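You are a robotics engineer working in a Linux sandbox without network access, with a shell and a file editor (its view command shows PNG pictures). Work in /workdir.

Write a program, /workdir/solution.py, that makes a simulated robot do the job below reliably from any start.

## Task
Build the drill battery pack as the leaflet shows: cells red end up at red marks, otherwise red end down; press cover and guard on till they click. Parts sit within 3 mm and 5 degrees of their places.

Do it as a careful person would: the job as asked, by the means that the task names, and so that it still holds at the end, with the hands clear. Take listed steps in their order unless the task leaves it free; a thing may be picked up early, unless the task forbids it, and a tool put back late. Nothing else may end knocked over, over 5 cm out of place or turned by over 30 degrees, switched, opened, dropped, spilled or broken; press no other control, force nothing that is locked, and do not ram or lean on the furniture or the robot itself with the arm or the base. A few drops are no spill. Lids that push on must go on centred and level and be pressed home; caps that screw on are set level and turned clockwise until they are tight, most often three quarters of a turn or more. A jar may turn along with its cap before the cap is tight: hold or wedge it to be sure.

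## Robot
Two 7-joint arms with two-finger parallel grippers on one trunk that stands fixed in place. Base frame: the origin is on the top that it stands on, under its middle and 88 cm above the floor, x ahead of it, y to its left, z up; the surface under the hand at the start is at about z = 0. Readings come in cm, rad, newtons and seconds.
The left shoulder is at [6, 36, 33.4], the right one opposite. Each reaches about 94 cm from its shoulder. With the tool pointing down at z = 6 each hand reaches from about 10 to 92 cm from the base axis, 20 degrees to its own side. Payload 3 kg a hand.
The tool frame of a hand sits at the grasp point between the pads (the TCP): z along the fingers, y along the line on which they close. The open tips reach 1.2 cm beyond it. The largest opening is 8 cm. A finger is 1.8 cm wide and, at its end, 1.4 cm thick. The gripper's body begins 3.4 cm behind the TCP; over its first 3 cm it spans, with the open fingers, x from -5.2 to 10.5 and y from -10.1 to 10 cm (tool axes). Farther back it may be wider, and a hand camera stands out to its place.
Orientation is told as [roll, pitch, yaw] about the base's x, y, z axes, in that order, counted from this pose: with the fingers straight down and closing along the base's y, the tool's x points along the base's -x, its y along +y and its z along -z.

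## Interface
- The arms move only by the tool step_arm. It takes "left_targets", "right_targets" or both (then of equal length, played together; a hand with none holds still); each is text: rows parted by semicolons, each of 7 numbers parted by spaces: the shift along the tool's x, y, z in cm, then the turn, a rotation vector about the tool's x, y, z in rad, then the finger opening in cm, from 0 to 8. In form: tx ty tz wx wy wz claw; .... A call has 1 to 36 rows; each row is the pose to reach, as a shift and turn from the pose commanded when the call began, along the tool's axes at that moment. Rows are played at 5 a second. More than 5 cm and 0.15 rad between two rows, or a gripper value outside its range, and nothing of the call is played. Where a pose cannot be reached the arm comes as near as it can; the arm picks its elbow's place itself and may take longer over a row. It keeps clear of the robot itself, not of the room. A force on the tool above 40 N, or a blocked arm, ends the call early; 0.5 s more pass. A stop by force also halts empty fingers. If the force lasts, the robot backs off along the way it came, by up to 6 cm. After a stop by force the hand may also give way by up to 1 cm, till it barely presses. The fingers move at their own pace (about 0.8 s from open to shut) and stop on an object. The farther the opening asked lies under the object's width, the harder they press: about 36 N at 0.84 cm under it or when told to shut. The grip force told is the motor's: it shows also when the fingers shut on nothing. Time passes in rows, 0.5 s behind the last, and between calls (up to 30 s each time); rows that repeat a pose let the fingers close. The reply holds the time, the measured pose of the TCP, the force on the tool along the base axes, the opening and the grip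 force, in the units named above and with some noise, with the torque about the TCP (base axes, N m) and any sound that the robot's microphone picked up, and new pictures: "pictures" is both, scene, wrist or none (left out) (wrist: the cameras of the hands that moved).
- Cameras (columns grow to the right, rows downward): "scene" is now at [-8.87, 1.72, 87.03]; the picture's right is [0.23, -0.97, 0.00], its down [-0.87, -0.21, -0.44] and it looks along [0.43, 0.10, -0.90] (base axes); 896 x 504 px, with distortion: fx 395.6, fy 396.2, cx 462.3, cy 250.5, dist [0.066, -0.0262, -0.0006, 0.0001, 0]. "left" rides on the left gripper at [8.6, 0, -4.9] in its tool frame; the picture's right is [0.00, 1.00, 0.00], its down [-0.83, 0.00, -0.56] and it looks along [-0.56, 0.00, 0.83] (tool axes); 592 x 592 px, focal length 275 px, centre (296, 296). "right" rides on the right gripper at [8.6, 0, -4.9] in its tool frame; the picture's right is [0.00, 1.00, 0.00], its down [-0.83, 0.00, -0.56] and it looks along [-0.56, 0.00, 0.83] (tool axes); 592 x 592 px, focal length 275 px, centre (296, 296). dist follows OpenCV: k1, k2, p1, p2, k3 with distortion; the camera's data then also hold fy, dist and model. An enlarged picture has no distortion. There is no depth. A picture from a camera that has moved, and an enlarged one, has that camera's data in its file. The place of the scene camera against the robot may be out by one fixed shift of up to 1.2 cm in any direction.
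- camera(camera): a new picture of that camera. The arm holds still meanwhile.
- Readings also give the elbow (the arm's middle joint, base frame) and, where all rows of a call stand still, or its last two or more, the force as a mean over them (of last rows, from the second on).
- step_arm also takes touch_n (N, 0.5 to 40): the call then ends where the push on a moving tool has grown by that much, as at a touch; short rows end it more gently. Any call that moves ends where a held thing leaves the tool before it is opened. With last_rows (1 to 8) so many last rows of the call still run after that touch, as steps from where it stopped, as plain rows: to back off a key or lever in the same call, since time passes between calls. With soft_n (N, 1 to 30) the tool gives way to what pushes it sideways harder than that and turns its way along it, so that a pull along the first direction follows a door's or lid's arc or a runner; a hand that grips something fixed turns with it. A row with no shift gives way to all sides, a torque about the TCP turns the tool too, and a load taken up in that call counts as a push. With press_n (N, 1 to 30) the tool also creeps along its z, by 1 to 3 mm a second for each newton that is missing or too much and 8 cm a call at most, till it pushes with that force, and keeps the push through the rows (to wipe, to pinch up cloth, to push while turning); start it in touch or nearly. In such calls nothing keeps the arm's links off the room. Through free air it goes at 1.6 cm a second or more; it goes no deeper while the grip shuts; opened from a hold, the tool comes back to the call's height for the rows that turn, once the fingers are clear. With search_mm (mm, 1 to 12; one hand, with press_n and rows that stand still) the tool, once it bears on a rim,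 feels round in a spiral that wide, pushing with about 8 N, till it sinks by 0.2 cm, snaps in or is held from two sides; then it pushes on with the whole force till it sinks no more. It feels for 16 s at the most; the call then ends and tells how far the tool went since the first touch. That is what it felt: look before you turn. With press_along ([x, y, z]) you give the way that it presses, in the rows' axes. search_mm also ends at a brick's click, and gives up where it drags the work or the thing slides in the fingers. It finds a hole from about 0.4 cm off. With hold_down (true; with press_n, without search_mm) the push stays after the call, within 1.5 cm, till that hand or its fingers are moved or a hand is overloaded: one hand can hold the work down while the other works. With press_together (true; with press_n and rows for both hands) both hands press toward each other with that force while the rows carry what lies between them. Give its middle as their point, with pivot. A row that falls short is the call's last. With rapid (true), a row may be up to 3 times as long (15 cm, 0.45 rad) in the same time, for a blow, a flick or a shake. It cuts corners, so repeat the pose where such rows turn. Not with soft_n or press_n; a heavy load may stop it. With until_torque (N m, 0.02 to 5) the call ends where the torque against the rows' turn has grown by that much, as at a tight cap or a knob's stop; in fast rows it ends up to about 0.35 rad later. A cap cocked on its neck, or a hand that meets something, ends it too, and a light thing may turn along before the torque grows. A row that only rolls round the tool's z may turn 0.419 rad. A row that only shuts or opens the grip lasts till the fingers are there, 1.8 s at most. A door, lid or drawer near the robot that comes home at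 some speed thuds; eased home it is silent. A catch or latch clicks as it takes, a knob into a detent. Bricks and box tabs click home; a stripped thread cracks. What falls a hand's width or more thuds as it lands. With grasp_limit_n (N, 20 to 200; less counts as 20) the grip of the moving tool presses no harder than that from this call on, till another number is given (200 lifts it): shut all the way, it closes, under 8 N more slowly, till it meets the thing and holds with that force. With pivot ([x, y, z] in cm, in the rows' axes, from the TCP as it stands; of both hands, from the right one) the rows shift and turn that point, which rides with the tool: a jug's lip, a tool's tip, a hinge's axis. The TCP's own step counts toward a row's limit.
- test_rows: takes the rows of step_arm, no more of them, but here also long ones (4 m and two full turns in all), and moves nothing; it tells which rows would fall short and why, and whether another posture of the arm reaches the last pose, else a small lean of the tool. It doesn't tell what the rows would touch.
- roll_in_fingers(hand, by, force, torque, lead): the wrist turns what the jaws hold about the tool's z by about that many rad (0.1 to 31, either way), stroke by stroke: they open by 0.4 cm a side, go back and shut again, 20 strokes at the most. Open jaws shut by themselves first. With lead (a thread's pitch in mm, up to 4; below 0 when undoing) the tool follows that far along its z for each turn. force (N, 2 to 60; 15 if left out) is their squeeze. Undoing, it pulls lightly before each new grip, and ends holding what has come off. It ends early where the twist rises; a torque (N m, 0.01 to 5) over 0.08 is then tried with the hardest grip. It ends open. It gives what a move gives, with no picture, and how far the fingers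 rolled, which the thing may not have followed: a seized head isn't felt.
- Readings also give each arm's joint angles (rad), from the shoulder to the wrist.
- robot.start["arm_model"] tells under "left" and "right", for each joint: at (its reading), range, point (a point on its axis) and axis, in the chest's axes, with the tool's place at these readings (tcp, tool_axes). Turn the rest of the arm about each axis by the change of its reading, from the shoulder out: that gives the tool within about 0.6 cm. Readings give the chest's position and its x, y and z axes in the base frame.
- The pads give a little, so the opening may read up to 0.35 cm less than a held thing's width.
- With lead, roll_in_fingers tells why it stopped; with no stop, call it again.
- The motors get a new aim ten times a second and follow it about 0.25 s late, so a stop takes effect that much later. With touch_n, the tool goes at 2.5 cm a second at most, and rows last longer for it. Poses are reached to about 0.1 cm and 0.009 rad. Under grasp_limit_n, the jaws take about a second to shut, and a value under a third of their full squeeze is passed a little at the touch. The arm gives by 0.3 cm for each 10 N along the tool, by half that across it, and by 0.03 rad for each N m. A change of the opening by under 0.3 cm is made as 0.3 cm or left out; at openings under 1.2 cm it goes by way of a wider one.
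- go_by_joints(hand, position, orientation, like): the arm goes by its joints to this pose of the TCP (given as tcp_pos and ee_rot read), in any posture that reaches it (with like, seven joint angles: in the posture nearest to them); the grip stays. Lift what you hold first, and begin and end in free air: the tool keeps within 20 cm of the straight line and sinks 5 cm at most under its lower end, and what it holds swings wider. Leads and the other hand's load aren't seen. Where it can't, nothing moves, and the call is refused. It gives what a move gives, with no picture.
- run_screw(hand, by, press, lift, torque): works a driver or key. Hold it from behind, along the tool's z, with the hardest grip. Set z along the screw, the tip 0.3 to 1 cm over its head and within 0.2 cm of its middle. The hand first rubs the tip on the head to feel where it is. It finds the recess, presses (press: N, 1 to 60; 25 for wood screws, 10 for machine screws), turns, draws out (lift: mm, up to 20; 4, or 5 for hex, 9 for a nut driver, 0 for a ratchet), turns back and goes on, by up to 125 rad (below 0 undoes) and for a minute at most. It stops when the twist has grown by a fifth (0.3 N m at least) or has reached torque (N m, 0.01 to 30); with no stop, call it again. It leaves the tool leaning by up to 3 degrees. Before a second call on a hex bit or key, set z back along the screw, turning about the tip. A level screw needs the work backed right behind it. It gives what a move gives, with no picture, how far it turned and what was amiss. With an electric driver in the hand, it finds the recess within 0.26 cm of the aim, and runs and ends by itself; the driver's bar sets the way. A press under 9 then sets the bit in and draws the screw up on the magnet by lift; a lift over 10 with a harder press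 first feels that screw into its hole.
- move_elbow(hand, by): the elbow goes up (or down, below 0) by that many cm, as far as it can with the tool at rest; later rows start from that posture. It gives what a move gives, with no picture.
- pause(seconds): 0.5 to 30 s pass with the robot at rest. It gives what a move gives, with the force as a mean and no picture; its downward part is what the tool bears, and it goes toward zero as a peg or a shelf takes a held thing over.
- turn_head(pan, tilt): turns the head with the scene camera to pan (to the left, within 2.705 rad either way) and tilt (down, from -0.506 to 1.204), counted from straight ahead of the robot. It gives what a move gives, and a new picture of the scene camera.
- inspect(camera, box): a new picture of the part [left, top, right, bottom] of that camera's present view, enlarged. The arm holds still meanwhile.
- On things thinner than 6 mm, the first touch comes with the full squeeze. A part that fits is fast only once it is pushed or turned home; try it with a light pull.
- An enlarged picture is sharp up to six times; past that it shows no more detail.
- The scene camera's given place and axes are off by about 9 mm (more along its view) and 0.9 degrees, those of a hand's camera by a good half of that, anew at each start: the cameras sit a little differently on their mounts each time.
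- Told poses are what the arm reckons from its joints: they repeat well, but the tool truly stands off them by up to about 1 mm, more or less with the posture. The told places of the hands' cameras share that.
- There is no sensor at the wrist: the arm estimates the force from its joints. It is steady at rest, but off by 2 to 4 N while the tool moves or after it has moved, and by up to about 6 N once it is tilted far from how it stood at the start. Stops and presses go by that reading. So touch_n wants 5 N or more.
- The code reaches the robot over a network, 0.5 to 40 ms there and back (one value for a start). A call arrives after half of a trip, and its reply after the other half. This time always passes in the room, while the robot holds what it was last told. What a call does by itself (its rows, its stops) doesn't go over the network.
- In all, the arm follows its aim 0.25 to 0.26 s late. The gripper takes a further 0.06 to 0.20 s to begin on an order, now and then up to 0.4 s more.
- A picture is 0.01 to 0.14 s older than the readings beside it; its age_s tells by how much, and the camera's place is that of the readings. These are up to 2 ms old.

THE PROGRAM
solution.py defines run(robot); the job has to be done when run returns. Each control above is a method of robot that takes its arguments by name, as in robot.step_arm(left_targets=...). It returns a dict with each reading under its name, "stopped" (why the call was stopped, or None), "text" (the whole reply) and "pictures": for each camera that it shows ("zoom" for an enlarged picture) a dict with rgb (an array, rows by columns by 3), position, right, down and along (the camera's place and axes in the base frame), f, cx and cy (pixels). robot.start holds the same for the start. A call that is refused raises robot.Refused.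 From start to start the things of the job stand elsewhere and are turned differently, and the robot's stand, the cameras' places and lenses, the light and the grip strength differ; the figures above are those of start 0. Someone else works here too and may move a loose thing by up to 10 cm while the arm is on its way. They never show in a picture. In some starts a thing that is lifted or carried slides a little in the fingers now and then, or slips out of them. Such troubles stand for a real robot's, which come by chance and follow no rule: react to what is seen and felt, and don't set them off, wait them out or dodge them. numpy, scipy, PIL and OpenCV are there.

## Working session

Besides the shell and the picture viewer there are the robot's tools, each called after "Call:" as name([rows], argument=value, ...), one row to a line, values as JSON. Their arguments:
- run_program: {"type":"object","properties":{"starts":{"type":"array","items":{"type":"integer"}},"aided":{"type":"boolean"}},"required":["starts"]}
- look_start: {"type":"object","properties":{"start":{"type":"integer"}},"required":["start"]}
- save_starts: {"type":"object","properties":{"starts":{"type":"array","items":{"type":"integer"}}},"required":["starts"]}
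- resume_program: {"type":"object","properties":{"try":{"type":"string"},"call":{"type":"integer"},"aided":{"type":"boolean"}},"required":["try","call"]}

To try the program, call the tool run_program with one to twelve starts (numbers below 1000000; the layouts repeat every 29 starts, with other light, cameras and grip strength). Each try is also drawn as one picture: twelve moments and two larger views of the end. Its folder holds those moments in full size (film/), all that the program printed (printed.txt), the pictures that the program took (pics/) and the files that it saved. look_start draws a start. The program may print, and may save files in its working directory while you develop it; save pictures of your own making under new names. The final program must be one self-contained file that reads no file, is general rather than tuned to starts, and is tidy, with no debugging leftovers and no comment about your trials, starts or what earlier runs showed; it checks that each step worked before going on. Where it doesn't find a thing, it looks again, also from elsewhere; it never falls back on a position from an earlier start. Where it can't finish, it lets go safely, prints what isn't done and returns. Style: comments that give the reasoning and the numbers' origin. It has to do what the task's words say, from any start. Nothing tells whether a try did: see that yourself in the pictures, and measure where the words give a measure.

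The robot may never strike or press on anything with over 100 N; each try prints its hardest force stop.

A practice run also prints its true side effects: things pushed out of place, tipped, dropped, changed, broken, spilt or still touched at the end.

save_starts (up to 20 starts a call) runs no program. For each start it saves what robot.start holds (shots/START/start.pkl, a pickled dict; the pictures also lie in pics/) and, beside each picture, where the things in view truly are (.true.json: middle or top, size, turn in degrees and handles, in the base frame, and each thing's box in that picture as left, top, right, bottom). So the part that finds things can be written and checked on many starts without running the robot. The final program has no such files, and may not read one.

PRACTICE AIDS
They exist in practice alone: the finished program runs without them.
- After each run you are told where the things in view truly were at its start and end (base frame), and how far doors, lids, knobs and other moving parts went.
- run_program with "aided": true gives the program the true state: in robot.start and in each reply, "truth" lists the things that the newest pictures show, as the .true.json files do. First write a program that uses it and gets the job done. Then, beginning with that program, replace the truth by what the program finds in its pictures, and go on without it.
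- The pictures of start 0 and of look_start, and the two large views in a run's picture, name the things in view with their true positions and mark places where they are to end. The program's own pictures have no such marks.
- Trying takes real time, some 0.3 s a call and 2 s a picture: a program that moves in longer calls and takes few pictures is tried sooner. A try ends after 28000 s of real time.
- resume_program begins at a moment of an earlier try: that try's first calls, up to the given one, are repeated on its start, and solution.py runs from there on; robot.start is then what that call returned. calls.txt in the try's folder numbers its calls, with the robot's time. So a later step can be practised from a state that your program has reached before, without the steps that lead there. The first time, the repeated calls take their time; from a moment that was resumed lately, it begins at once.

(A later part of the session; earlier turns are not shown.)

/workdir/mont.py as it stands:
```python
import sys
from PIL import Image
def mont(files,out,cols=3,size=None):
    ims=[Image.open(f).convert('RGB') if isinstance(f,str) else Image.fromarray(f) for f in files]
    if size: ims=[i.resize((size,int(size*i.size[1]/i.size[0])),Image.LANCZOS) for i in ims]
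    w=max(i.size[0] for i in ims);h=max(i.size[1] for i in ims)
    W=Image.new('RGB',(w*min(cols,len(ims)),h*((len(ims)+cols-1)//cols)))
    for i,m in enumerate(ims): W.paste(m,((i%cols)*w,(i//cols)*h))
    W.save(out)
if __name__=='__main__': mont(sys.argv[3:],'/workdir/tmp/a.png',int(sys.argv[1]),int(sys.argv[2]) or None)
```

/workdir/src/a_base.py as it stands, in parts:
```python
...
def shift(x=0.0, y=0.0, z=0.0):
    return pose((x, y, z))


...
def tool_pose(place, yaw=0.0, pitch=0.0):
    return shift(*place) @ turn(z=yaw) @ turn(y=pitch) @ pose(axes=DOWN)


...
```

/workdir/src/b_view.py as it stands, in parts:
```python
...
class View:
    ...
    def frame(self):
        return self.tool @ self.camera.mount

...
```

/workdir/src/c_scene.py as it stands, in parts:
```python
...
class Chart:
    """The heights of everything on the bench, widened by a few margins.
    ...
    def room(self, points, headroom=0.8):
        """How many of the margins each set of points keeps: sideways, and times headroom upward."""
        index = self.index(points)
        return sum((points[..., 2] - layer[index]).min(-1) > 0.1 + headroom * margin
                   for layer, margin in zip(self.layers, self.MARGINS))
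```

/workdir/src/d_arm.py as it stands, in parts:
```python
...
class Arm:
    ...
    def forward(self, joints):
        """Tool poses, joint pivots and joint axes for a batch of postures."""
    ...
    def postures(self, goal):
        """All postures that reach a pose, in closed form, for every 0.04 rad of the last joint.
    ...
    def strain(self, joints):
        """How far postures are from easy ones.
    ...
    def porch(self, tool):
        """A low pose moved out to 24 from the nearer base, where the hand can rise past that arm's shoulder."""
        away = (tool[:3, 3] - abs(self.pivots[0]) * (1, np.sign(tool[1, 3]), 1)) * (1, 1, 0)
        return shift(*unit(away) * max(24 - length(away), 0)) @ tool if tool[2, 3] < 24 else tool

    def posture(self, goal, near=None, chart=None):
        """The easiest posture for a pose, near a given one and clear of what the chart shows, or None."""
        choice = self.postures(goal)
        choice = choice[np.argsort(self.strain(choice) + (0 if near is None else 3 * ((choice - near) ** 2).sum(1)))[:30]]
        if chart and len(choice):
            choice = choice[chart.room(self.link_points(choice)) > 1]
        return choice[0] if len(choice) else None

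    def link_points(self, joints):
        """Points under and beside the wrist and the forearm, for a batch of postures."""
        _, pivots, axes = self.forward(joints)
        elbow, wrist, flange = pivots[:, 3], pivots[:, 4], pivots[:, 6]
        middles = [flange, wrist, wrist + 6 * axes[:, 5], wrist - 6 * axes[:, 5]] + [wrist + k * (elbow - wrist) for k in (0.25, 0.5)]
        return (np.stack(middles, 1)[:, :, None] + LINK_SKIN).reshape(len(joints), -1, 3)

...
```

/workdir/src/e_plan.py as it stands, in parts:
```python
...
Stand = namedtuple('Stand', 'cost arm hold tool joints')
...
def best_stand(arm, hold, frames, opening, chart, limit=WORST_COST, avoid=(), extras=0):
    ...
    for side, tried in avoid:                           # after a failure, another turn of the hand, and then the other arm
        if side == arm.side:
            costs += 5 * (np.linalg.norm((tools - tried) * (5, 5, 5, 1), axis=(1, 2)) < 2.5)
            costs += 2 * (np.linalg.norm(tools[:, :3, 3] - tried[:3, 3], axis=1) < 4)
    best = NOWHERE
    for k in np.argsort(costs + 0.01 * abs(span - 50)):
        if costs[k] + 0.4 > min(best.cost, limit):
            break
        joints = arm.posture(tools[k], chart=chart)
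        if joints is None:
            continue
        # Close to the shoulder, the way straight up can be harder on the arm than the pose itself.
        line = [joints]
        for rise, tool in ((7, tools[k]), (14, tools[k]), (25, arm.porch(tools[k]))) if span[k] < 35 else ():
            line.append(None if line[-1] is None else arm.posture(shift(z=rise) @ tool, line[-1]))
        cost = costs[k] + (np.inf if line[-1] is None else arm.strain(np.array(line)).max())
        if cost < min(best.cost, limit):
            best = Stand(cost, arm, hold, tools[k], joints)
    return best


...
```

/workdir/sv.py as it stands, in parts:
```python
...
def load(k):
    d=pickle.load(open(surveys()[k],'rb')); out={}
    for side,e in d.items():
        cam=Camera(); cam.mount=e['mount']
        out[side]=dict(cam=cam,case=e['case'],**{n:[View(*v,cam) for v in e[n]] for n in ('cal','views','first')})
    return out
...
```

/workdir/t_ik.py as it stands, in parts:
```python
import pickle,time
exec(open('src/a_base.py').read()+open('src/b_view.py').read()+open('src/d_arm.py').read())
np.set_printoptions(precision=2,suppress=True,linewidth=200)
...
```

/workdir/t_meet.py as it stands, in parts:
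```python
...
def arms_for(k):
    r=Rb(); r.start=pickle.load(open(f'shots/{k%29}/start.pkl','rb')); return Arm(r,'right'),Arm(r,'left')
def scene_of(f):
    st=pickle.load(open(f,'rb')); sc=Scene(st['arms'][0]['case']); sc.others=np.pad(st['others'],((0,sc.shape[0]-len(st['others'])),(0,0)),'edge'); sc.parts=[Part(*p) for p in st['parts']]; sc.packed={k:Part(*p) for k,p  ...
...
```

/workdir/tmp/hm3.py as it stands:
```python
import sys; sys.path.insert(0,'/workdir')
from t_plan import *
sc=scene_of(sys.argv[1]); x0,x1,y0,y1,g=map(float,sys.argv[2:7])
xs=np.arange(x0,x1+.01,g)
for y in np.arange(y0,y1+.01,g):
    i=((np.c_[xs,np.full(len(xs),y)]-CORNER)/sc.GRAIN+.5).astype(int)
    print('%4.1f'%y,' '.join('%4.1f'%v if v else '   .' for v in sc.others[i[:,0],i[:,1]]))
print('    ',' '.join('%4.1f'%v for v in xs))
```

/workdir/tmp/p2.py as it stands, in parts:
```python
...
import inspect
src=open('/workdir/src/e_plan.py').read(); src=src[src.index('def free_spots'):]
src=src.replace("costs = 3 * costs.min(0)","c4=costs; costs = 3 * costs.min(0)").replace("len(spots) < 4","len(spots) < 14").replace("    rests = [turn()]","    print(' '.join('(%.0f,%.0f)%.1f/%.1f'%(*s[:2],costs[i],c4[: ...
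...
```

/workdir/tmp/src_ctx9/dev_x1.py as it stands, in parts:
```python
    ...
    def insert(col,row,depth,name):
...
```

```bash
cd /workdir && grep "leant\|blocked" runs/039_start213/log.txt | cut -c1-420; python tmp/hm3.py $(ls runs/039_start197/state* | head -1) 14 54 28 68 2; python mont.py 1 896 runs/039_start197/film/09_467s.png
```

```text
  #244 454.3 step r [ 32.62 -25.57   7.6 ] o2.12 F [-2.5, 2.9, -1.6] q [ 0.6  0.5 -0.   2.3 -0.2  1.5 -0.1] {'touch_n': 8} the right wrist leant on something, up to 19 N | heard: pop | stopped in row 8 (right hand): the arm was blocked (hand on something outside); the commanded pose is now the measured one
28.0    .    .    .    .    .    .    .    .    .    .    .    .    .    .    .    .    .    .    .    .    .
30.0    .    .    .    .    .    .    .    .    .    .    .    .    .    .    .    .    .    .    .    .    .
32.0    .    .    .    .    .    .    .    .    .    .    .    .    .    .    .    .    .    .    .    .    .
34.0 33.0    .    .    .    .    .    .    .    .    .    .    .    .    .    .    .    .    .    .    .    .
36.0 11.0    .    .    .    .    .    .    .    .    .    .    .    .    .    .    .    .    .    .    .    .
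38.0    .    .    .    .    .    .    .    .    .    .    .    .    .    .    .    .    .    .    .    .    .
40.0    .    .    .    .    .    .    .    .    .    .    .    .    .    .    .    .    .    .    .    .    .
42.0    .    .    .    .    .    .    .    .    .    .    .    .    .    .    .    .    .    .    .    .    .
44.0    .    .    .    .    .    .    .    .    .    .    .    .    .    .    .    .    .    .    .    .    .
46.0    .    .    .    .    .    .    .    .    .    .    .    .    .    .    .    .    .    .    .    .    .
48.0    .    .    .    .    .    .    .    .    .    .    .    .    .    .    .    .    .    .    .    .    .
50.0    .    .    .    .    .    .    .    .    .    .    .    .    .    .    .    .    .    .    .    .    .
52.0    .    .    .    .    .    .    .    .    .    .    .    .    .    .    .    .    .    .    .    .    .
54.0    .  4.0  7.2 11.0 14.0 17.0 33.0    .    .    .    .    .    .    .    .    .  6.8  9.0 33.0 33.0 33.0
56.0  2.2  5.5  8.5 12.0 15.0 18.0 33.0 33.0    .    .    .    .    .    .    .    .  4.2  4.5 33.0 33.0 33.0
58.0  3.8  6.8 10.0 14.0 17.0 33.0 33.0 33.0 14.0    .    .    .    .    .    .    .    . 33.0 33.0 33.0 33.0
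60.0  5.0  8.0 11.0 15.0 18.0 33.0 33.0 33.0  6.5  2.5    .    .    .    .    .    .    . 33.0 33.0 33.0 33.0
62.0  6.2  9.5 13.0 16.0 33.0 33.0 33.0 33.0  5.0  1.2    .    .    .    .    .    .    . 33.0 33.0 33.0 33.0
64.0 33.0 11.0 14.0 17.0 33.0 33.0 33.0 33.0  4.5    .    .    .    .    .    .    .    . 33.0 33.0 99.0 99.0
66.0 33.0 33.0 15.0 18.0 33.0 33.0 33.0 33.0  3.0    .    .    .    .    .    .    . 33.0 33.0 33.0 99.0 99.0
68.0 33.0 33.0 33.0 33.0 33.0 33.0 33.0 33.0 33.0    .    .    .    .    .    .    . 33.0 33.0 33.0 99.0 99.0
     14.0 16.0 18.0 20.0 22.0 24.0 26.0 28.0 30.0 32.0 34.0 36.0 38.0 40.0 42.0 44.0 46.0 48.0 50.0 52.0 54.0
```

View /workdir/runs/039_start197/film/09_467s.png

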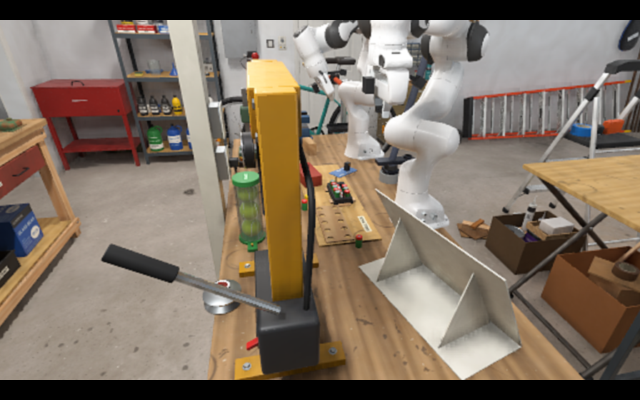

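```bash
cd /workdir && grep -B6 -A4 "wrist leant" runs/039_start213/log.txt | cut -c1-200; cat > tmp/p3.py <<'E'
import sys; sys.path.insert(0,'/workdir')
from t_plan import *
f=sorted(glob.glob('runs/039_start213/state*'))[0]; sc=scene_of(f); R,L=arms_for(213); ch=Chart(sc)
print([(p.kind,p.frame[:3,3].round(1)) for p in sc.parts if p.kind!='cell'])
for q in ([0.6,0.5,-0.,2.3,-0.2,1.5,-0.1],):
    q=np.array([q]); t,p,a=R.forward(q); print(t[0][:3,3].round(1),t[0][:3,:3].T.round(2),'elbow',p[0,3].round(1),'wrist',p[0,4].round(1),'flange',p[0,6].round(1),'ax6',a[0,5].round(2),'room',ch.room(R.link_points(q)),R.strain(q), R.link_points(q)[0,:,2].min())
E
python tmp/p3.py;  python tmp/hm3.py $(ls runs/039_start213/state* | head -1) 8 44 -46 -14 2
```

```text
  #238 442.4 step r [30.9  39.52  1.79] o3.61 F [-1.6, -1.7, -0.1] q [ 0.9  1.2  0.4  1.3 -0.5  0.5 -0.1] {'touch_n': 8} 
  #239 443.5 step r [30.9  39.52  1.79] o2.12 F [-1.6, -1.7, 0.0] q [ 0.9  1.2  0.4  1.3 -0.5  0.5 -0.1]  
 ASIDE
  #241 446.5 step r [30.91 39.55 39.93] o2.12 F [0.4, -0.1, -0.2] q [ 0.8  0.7  0.7  1.1 -0.4  1.1 -0.2]  
  #242 449.3 go_b r [ 32.53 -25.64  39.98] o2.12 F [-1.2, 3.8, -1.7] q [ 0.5 -0.1  0.1  2.1 -0.3  2.3 -0.3]  
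  #243 452.3 step r [ 32.57 -25.56   9.79] o2.12 F [-1.1, 1.2, -2.0] q [ 0.6  0.5 -0.   2.3 -0.2  1.6 -0.1]  
  #244 454.3 step r [ 32.62 -25.57   7.6 ] o2.12 F [-2.5, 2.9, -1.6] q [ 0.6  0.5 -0.   2.3 -0.2  1.5 -0.1] {'touch_n': 8} the right wrist leant on something, up to 19 N | heard: pop | stopped in row 
  lowered 2.78 [ 2.593 -0.03  -1.016 -0.002  0.002  0.003]
 TROUBLE the cell met something before it was down
 ASIDE
  #246 456.3 step r [ 32.57 -25.58  16.01] o2.12 F [-0.8, 3.4, -2.2] q [ 0.6  0.3 -0.   2.3 -0.2  1.7 -0.1]  
[('cover', array([48.4, 25. ,  0. ])), ('plate', array([ 23.9, -11.7,   0.9])), ('guard', array([41.9, -7.6,  0.9]))]
[ 31.3 -23.5   7.5] [[-0.25 -0.31  0.92]
 [-0.74  0.68  0.03]
 [-0.63 -0.67 -0.39]] elbow [ 24.5 -23.3  57.2] wrist [ 41.5 -11.7  23.8] flange [ 37.6 -16.8  11.5] ax6 [-0.71  0.7  -0.07] room [3] [0.006] 5.596496228998559
-46.0 33.0    .    .    .    .    .    .    .    .    .    .    .    .    .    .    .    . 33.0 33.0
-44.0 33.0    .    .    .    .    .    .    .    .    .    .    .    .    .    .    . 33.0 33.0 33.0
-42.0 33.0  2.0    .    .    .    .    .    .    .    .    .    .    .    .    .    . 33.0 33.0 33.0
-40.0 33.0 17.0  2.8    .    .    .    .    .    .    .    .    .    .    .    .    . 33.0 33.0 33.0
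-38.0 33.0 33.0 11.0    .    .    .    .    .    .    .    .    .    .    .    .    .    . 33.0 33.0
-36.0 33.0 33.0 33.0 12.0    .    .    .    .    .    .    .    .    .    .    .    .    .    . 33.0
-34.0 33.0 33.0 33.0 33.0    .    .    .    .    .    .    .    .    .    .    .    .    .    .    .
-32.0 33.0 33.0 33.0 33.0 33.0    .    .    .    .    .    .    .    .    .    .    .    .    .    .
-30.0 33.0 33.0 33.0 33.0 33.0    .    .    .    .    .    .    .    .    .    .    .    .    .    .
-28.0 17.0 17.0 33.0 33.0 33.0    .    .    .    .    .    .    .    .    .    .    .    .    .    .
-26.0 33.0 33.0 18.0 33.0    .    .    .    .    .    .    .    .    .    .    .    .    .    .    .
-24.0    . 17.0 17.0    .    .    .    .    .    .    .    .    .    .    .    .    .    .    .    .
-22.0    .    .    .    .    .    .    .    .    .    .    .    .    .    .    .    .    .    .    .
-20.0    .    .    .    .    .    .    .    .    .    .    .    .    .    .    .    .    .    .    .
-18.0    .    .    .    .    .    .    .    .    .    .    .    .    .    .    .    .    .    .    .
-16.0    .    .    .    .    .    .    .    .    .    .    .    .    .    .    .    .    .    .    .
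-14.0    .    .    .    .    .    .    .    .    .    .    .    .    .    .    .    .    .    .    .
      8.0 10.0 12.0 14.0 16.0 18.0 20.0 22.0 24.0 26.0 28.0 30.0 32.0 34.0 36.0 38.0 40.0 42.0 44.0
```

View /workdir/runs/039_start213/film.png

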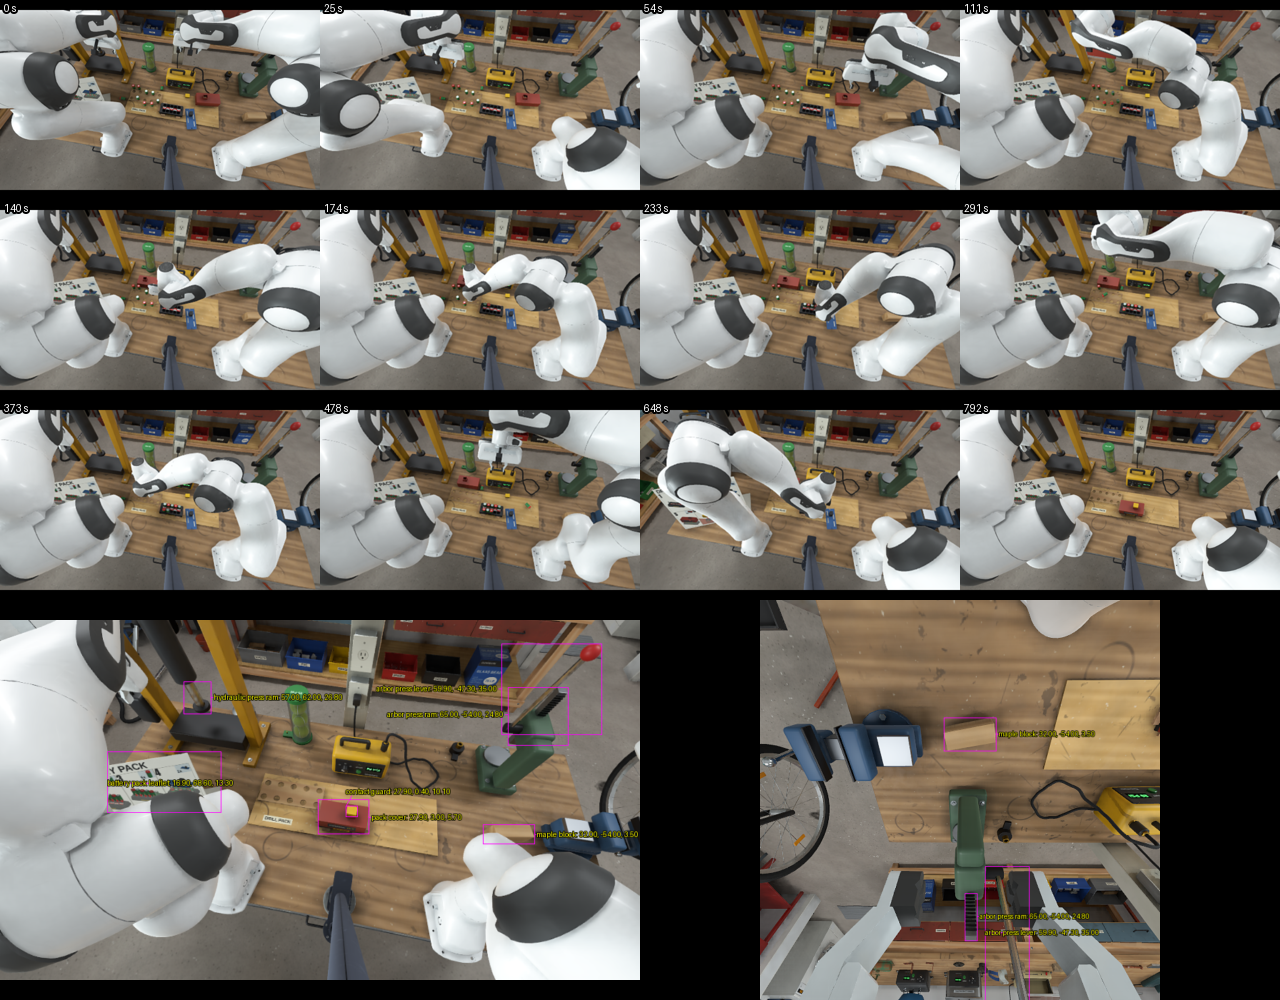

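```bash
cd /workdir && python tmp/hm3.py tmp/st/start206/state.pkl 20 46 -46 -34 2; python - <<'E'
import json,glob
for k in (3,10):
  for f in glob.glob(f'/workdir/shots/{k}/pics/*.true.json'):
    d=json.load(open(f))
    for t in d.get('things',d):
        if 'maple' in t['name'] or 'leaflet' in t['name'] or 'tube' in t['name'] or 'ball' in t['name']: print(k,t)
E
```

```text
-46.0 33.0 33.0 33.0 33.0 33.0 33.0 33.0 33.0 33.0 33.0 33.0 33.0 33.0 33.0
-44.0 33.0 33.0 33.0 33.0 33.0 33.0 33.0 33.0 33.0 33.0 33.0 33.0 33.0 33.0
-42.0 33.0 33.0 33.0 33.0 33.0 33.0 33.0 33.0 33.0 33.0 33.0 33.0 33.0 33.0
-40.0 33.0 33.0 33.0 33.0 33.0 33.0 33.0 33.0 33.0    .    . 15.0 15.0 33.0
-38.0 33.0 33.0 33.0    .    .    .    .    .    .    .  9.8 17.0 33.0 33.0
-36.0    .    .    .    .    .    .    .    .    .    . 33.0 33.0 33.0 33.0
-34.0    .    .    .    .    .    .    .    .    .    . 33.0 33.0 33.0 33.0
     20.0 22.0 24.0 26.0 28.0 30.0 32.0 34.0 36.0 38.0 40.0 42.0 44.0 46.0
3 {'name': 'ball pressurizer cap', 'centre': [65.0, 37.0, 22.8], 'size': [8.6, 8.6, 1.8], 'yaw': 90.0, 'tilt': 0, 'foot_top_z': [21.9, 23.7], 'box': [453, 174, 480, 188]}
3 {'name': 'ball pressurizer cap', 'centre': [65.0, 37.0, 22.8], 'size': [8.6, 8.6, 1.8], 'yaw': 90.0, 'tilt': 0, 'foot_top_z': [21.9, 23.7]}
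3 {'name': 'ball pressurizer cap', 'centre': [65.0, 37.0, 22.8], 'size': [8.6, 8.6, 1.8], 'yaw': 90.0, 'tilt': 0, 'foot_top_z': [21.9, 23.7], 'box': [167, 395, 232, 452]}
```

```bash
cd /workdir && python - <<'E'
def sub(f,a,b):
    s=open(f).read(); assert s.count(a)==1,(f,a,s.count(a)); open(f,'w').write(s.replace(a,b))
sub('src/e_plan.py','''        joints = arm.posture(tools[k], chart=chart)
        if joints is None:
            continue
        # Close to the shoulder, the way straight up can be harder on the arm than the pose itself.
        line = [joints]
        for rise, tool in ((7, tools[k]), (14, tools[k]), (25, arm.porch(tools[k]))) if span[k] < 35 else ():
            line.append(None if line[-1] is None else arm.posture(shift(z=rise) @ tool, line[-1]))
        cost = costs[k] + (np.inf if line[-1] is None else arm.strain(np.array(line)).max())
        if cost < min(best.cost, limit):
            best = Stand(cost, arm, hold, tools[k], joints)
''','''        strain, joints = arm.descent(tools[k], chart, min(best.cost, limit) - costs[k])
        if joints is not None:
            best = Stand(costs[k] + strain, arm, hold, tools[k], joints)
''')
sub('src/d_arm.py','''    def link_points(self, joints):
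        """Points under and beside the wrist and the forearm, for a batch of postures."""
        _, pivots, axes = self.forward(joints)
        elbow, wrist, flange = pivots[:, 3], pivots[:, 4], pivots[:, 6]
        middles = [flange, wrist, wrist + 6 * axes[:, 5], wrist - 6 * axes[:, 5]] + [wrist + k * (elbow - wrist) for k in (0.25, 0.5)]
''','''    def descent(self, goal, chart, limit):
        """The strain of coming straight down to a pose and a posture from which to begin, if that stays under the limit.

        The way can be harder on the arm than its end. The arm follows it with the least motion, so
        it cannot be counted on to flip its wrist over, or to turn any joint by over 0.8 rad in 7 cm.
        """
        above = [shift(z=rise) @ tool for rise, tool in ((7, goal), (14, goal), (25, self.porch(goal)))]
        line = [self.posture(goal, self.posture(above[0]), chart)]
        for tool in above[:3 if goal[2, 3] < 20 else 1]:
            if line[-1] is not None and self.strain(np.array(line)).max() < limit:
                line.append(self.posture(tool, line[-1]))
        if line[-1] is None:
            return np.inf, None
        strain = self.strain(np.array(line)).max() + (3 * max(abs(np.diff(line, axis=0)).max(initial=0) - 0.8, 0)) ** 2
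        return strain, line[len(line) // 2] if strain < limit else None

    def link_points(self, joints):
        """Points under and beside the wrist, the housing behind the hand and the forearm, for a batch of postures."""
        tools, pivots, axes = self.forward(joints)
        elbow, wrist, flange = pivots[:, 3], pivots[:, 4], pivots[:, 6]
        middles = [flange, flange - 12 * tools[:, :3, 2], wrist, wrist + 6 * axes[:, 5], wrist - 6 * axes[:, 5]]
        middles += [wrist + share * (elbow - wrist) for share in (0.25, 0.5, 0.75)]
''')
E
python - <<'E'
from t_plan import *
R,L=arms_for(3); print(R.flange)
sc=scene_of('tmp/st/start206/state.pkl'); ch=Chart(sc); T=tool_pose((35,5,4))
t=time.time()
for i in range(20): R.posture(T)
print((time.time()-t)/20); t=time.time()
for i in range(20): R.posture(T,None,ch)
print((time.time()-t)/20); t=time.time()
for i in range(20): r=R.descent(T,ch,30)
print((time.time()-t)/20,r)
E
python tmp/p3.py; ls tmp/st
```

```text
[ -0.     -0.006 -10.   ]
0.007961416244506836
0.01057746410369873
0.028462684154510497 (np.float64(0.00113901658775865), array([ 0.984,  0.1  , -0.029,  2.383,  0.005,  0.659,  0.952]))
[('cover', array([48.4, 25. ,  0. ])), ('plate', array([ 23.9, -11.7,   0.9])), ('guard', array([41.9, -7.6,  0.9]))]
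[ 31.3 -23.5   7.5] [[-0.25 -0.31  0.92]
 [-0.74  0.68  0.03]
 [-0.63 -0.67 -0.39]] elbow [ 24.5 -23.3  57.2] wrist [ 41.5 -11.7  23.8] flange [ 37.6 -16.8  11.5] ax6 [-0.71  0.7  -0.07] room [0] [0.006] 5.596496228998559
start0
start113
start118
start119
start124
start136
start178
start179
start180
start185
start186
start189
start190
start191
start2
start206
start30
start32
start34
start35
start36
start37
start38
start39
start40
start42
start43
start48
start49
start51
start52
start55
start56
start57
start60
start84
start89
```

```bash
cd /workdir && ls && cat build.sh && wc -l src/*.py
```

```text
ba0.py
bak
build.sh
geo0.py
geo1.py
geo2.py
ik0.py
lib0.py
mont.py
pic.py
pics
runs
shots
solution.py
src
start0
sv.py
t_blk.py
t_cal.py
t_cal2.py
t_carve.py
t_dial.py
t_dial2.py
t_dial3.py
t_find.py
t_find2.py
t_hard.py
t_held.py
t_ik.py
t_mask.py
t_mask2.py
t_meet.py
t_mem.py
t_mid.py
t_plan.py
t_reach.py
t_scene.py
t_self.py
t_self2.py
t_spots.py
t_stage.py
t_sv.py
t_var.py
t_way.py
t_why.py
t_why2.py
tmp
tr.sh
truth.py
#!/bin/bash
# build.sh [dev files...] ; no argument = final
cd /workdir; cat src/[a-f]_*.py "$@" > solution.py; python -c "import ast;ast.parse(open('solution.py').read())"; wc -l solution.py
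   134 src/a_base.py
   341 src/b_view.py
   318 src/c_scene.py
   244 src/d_arm.py
    21 src/dev_common.py
    48 src/dev_drop.py
    89 src/dev_hooks.py
    22 src/dev_inject.py
    33 src/dev_survey.py
     5 src/dev_sv2.py
    44 src/dev_x1.py
    24 src/dev_x10.py
    25 src/dev_x11.py
    11 src/dev_x12.py
    68 src/dev_x2.py
    31 src/dev_x3.py
    26 src/dev_x4.py
    19 src/dev_x5.py
    24 src/dev_x6.py
    23 src/dev_x7.py
    30 src/dev_x8.py
    39 src/dev_x9.py
   285 src/e_plan.py
   654 src/f_job.py
  2558 total
```

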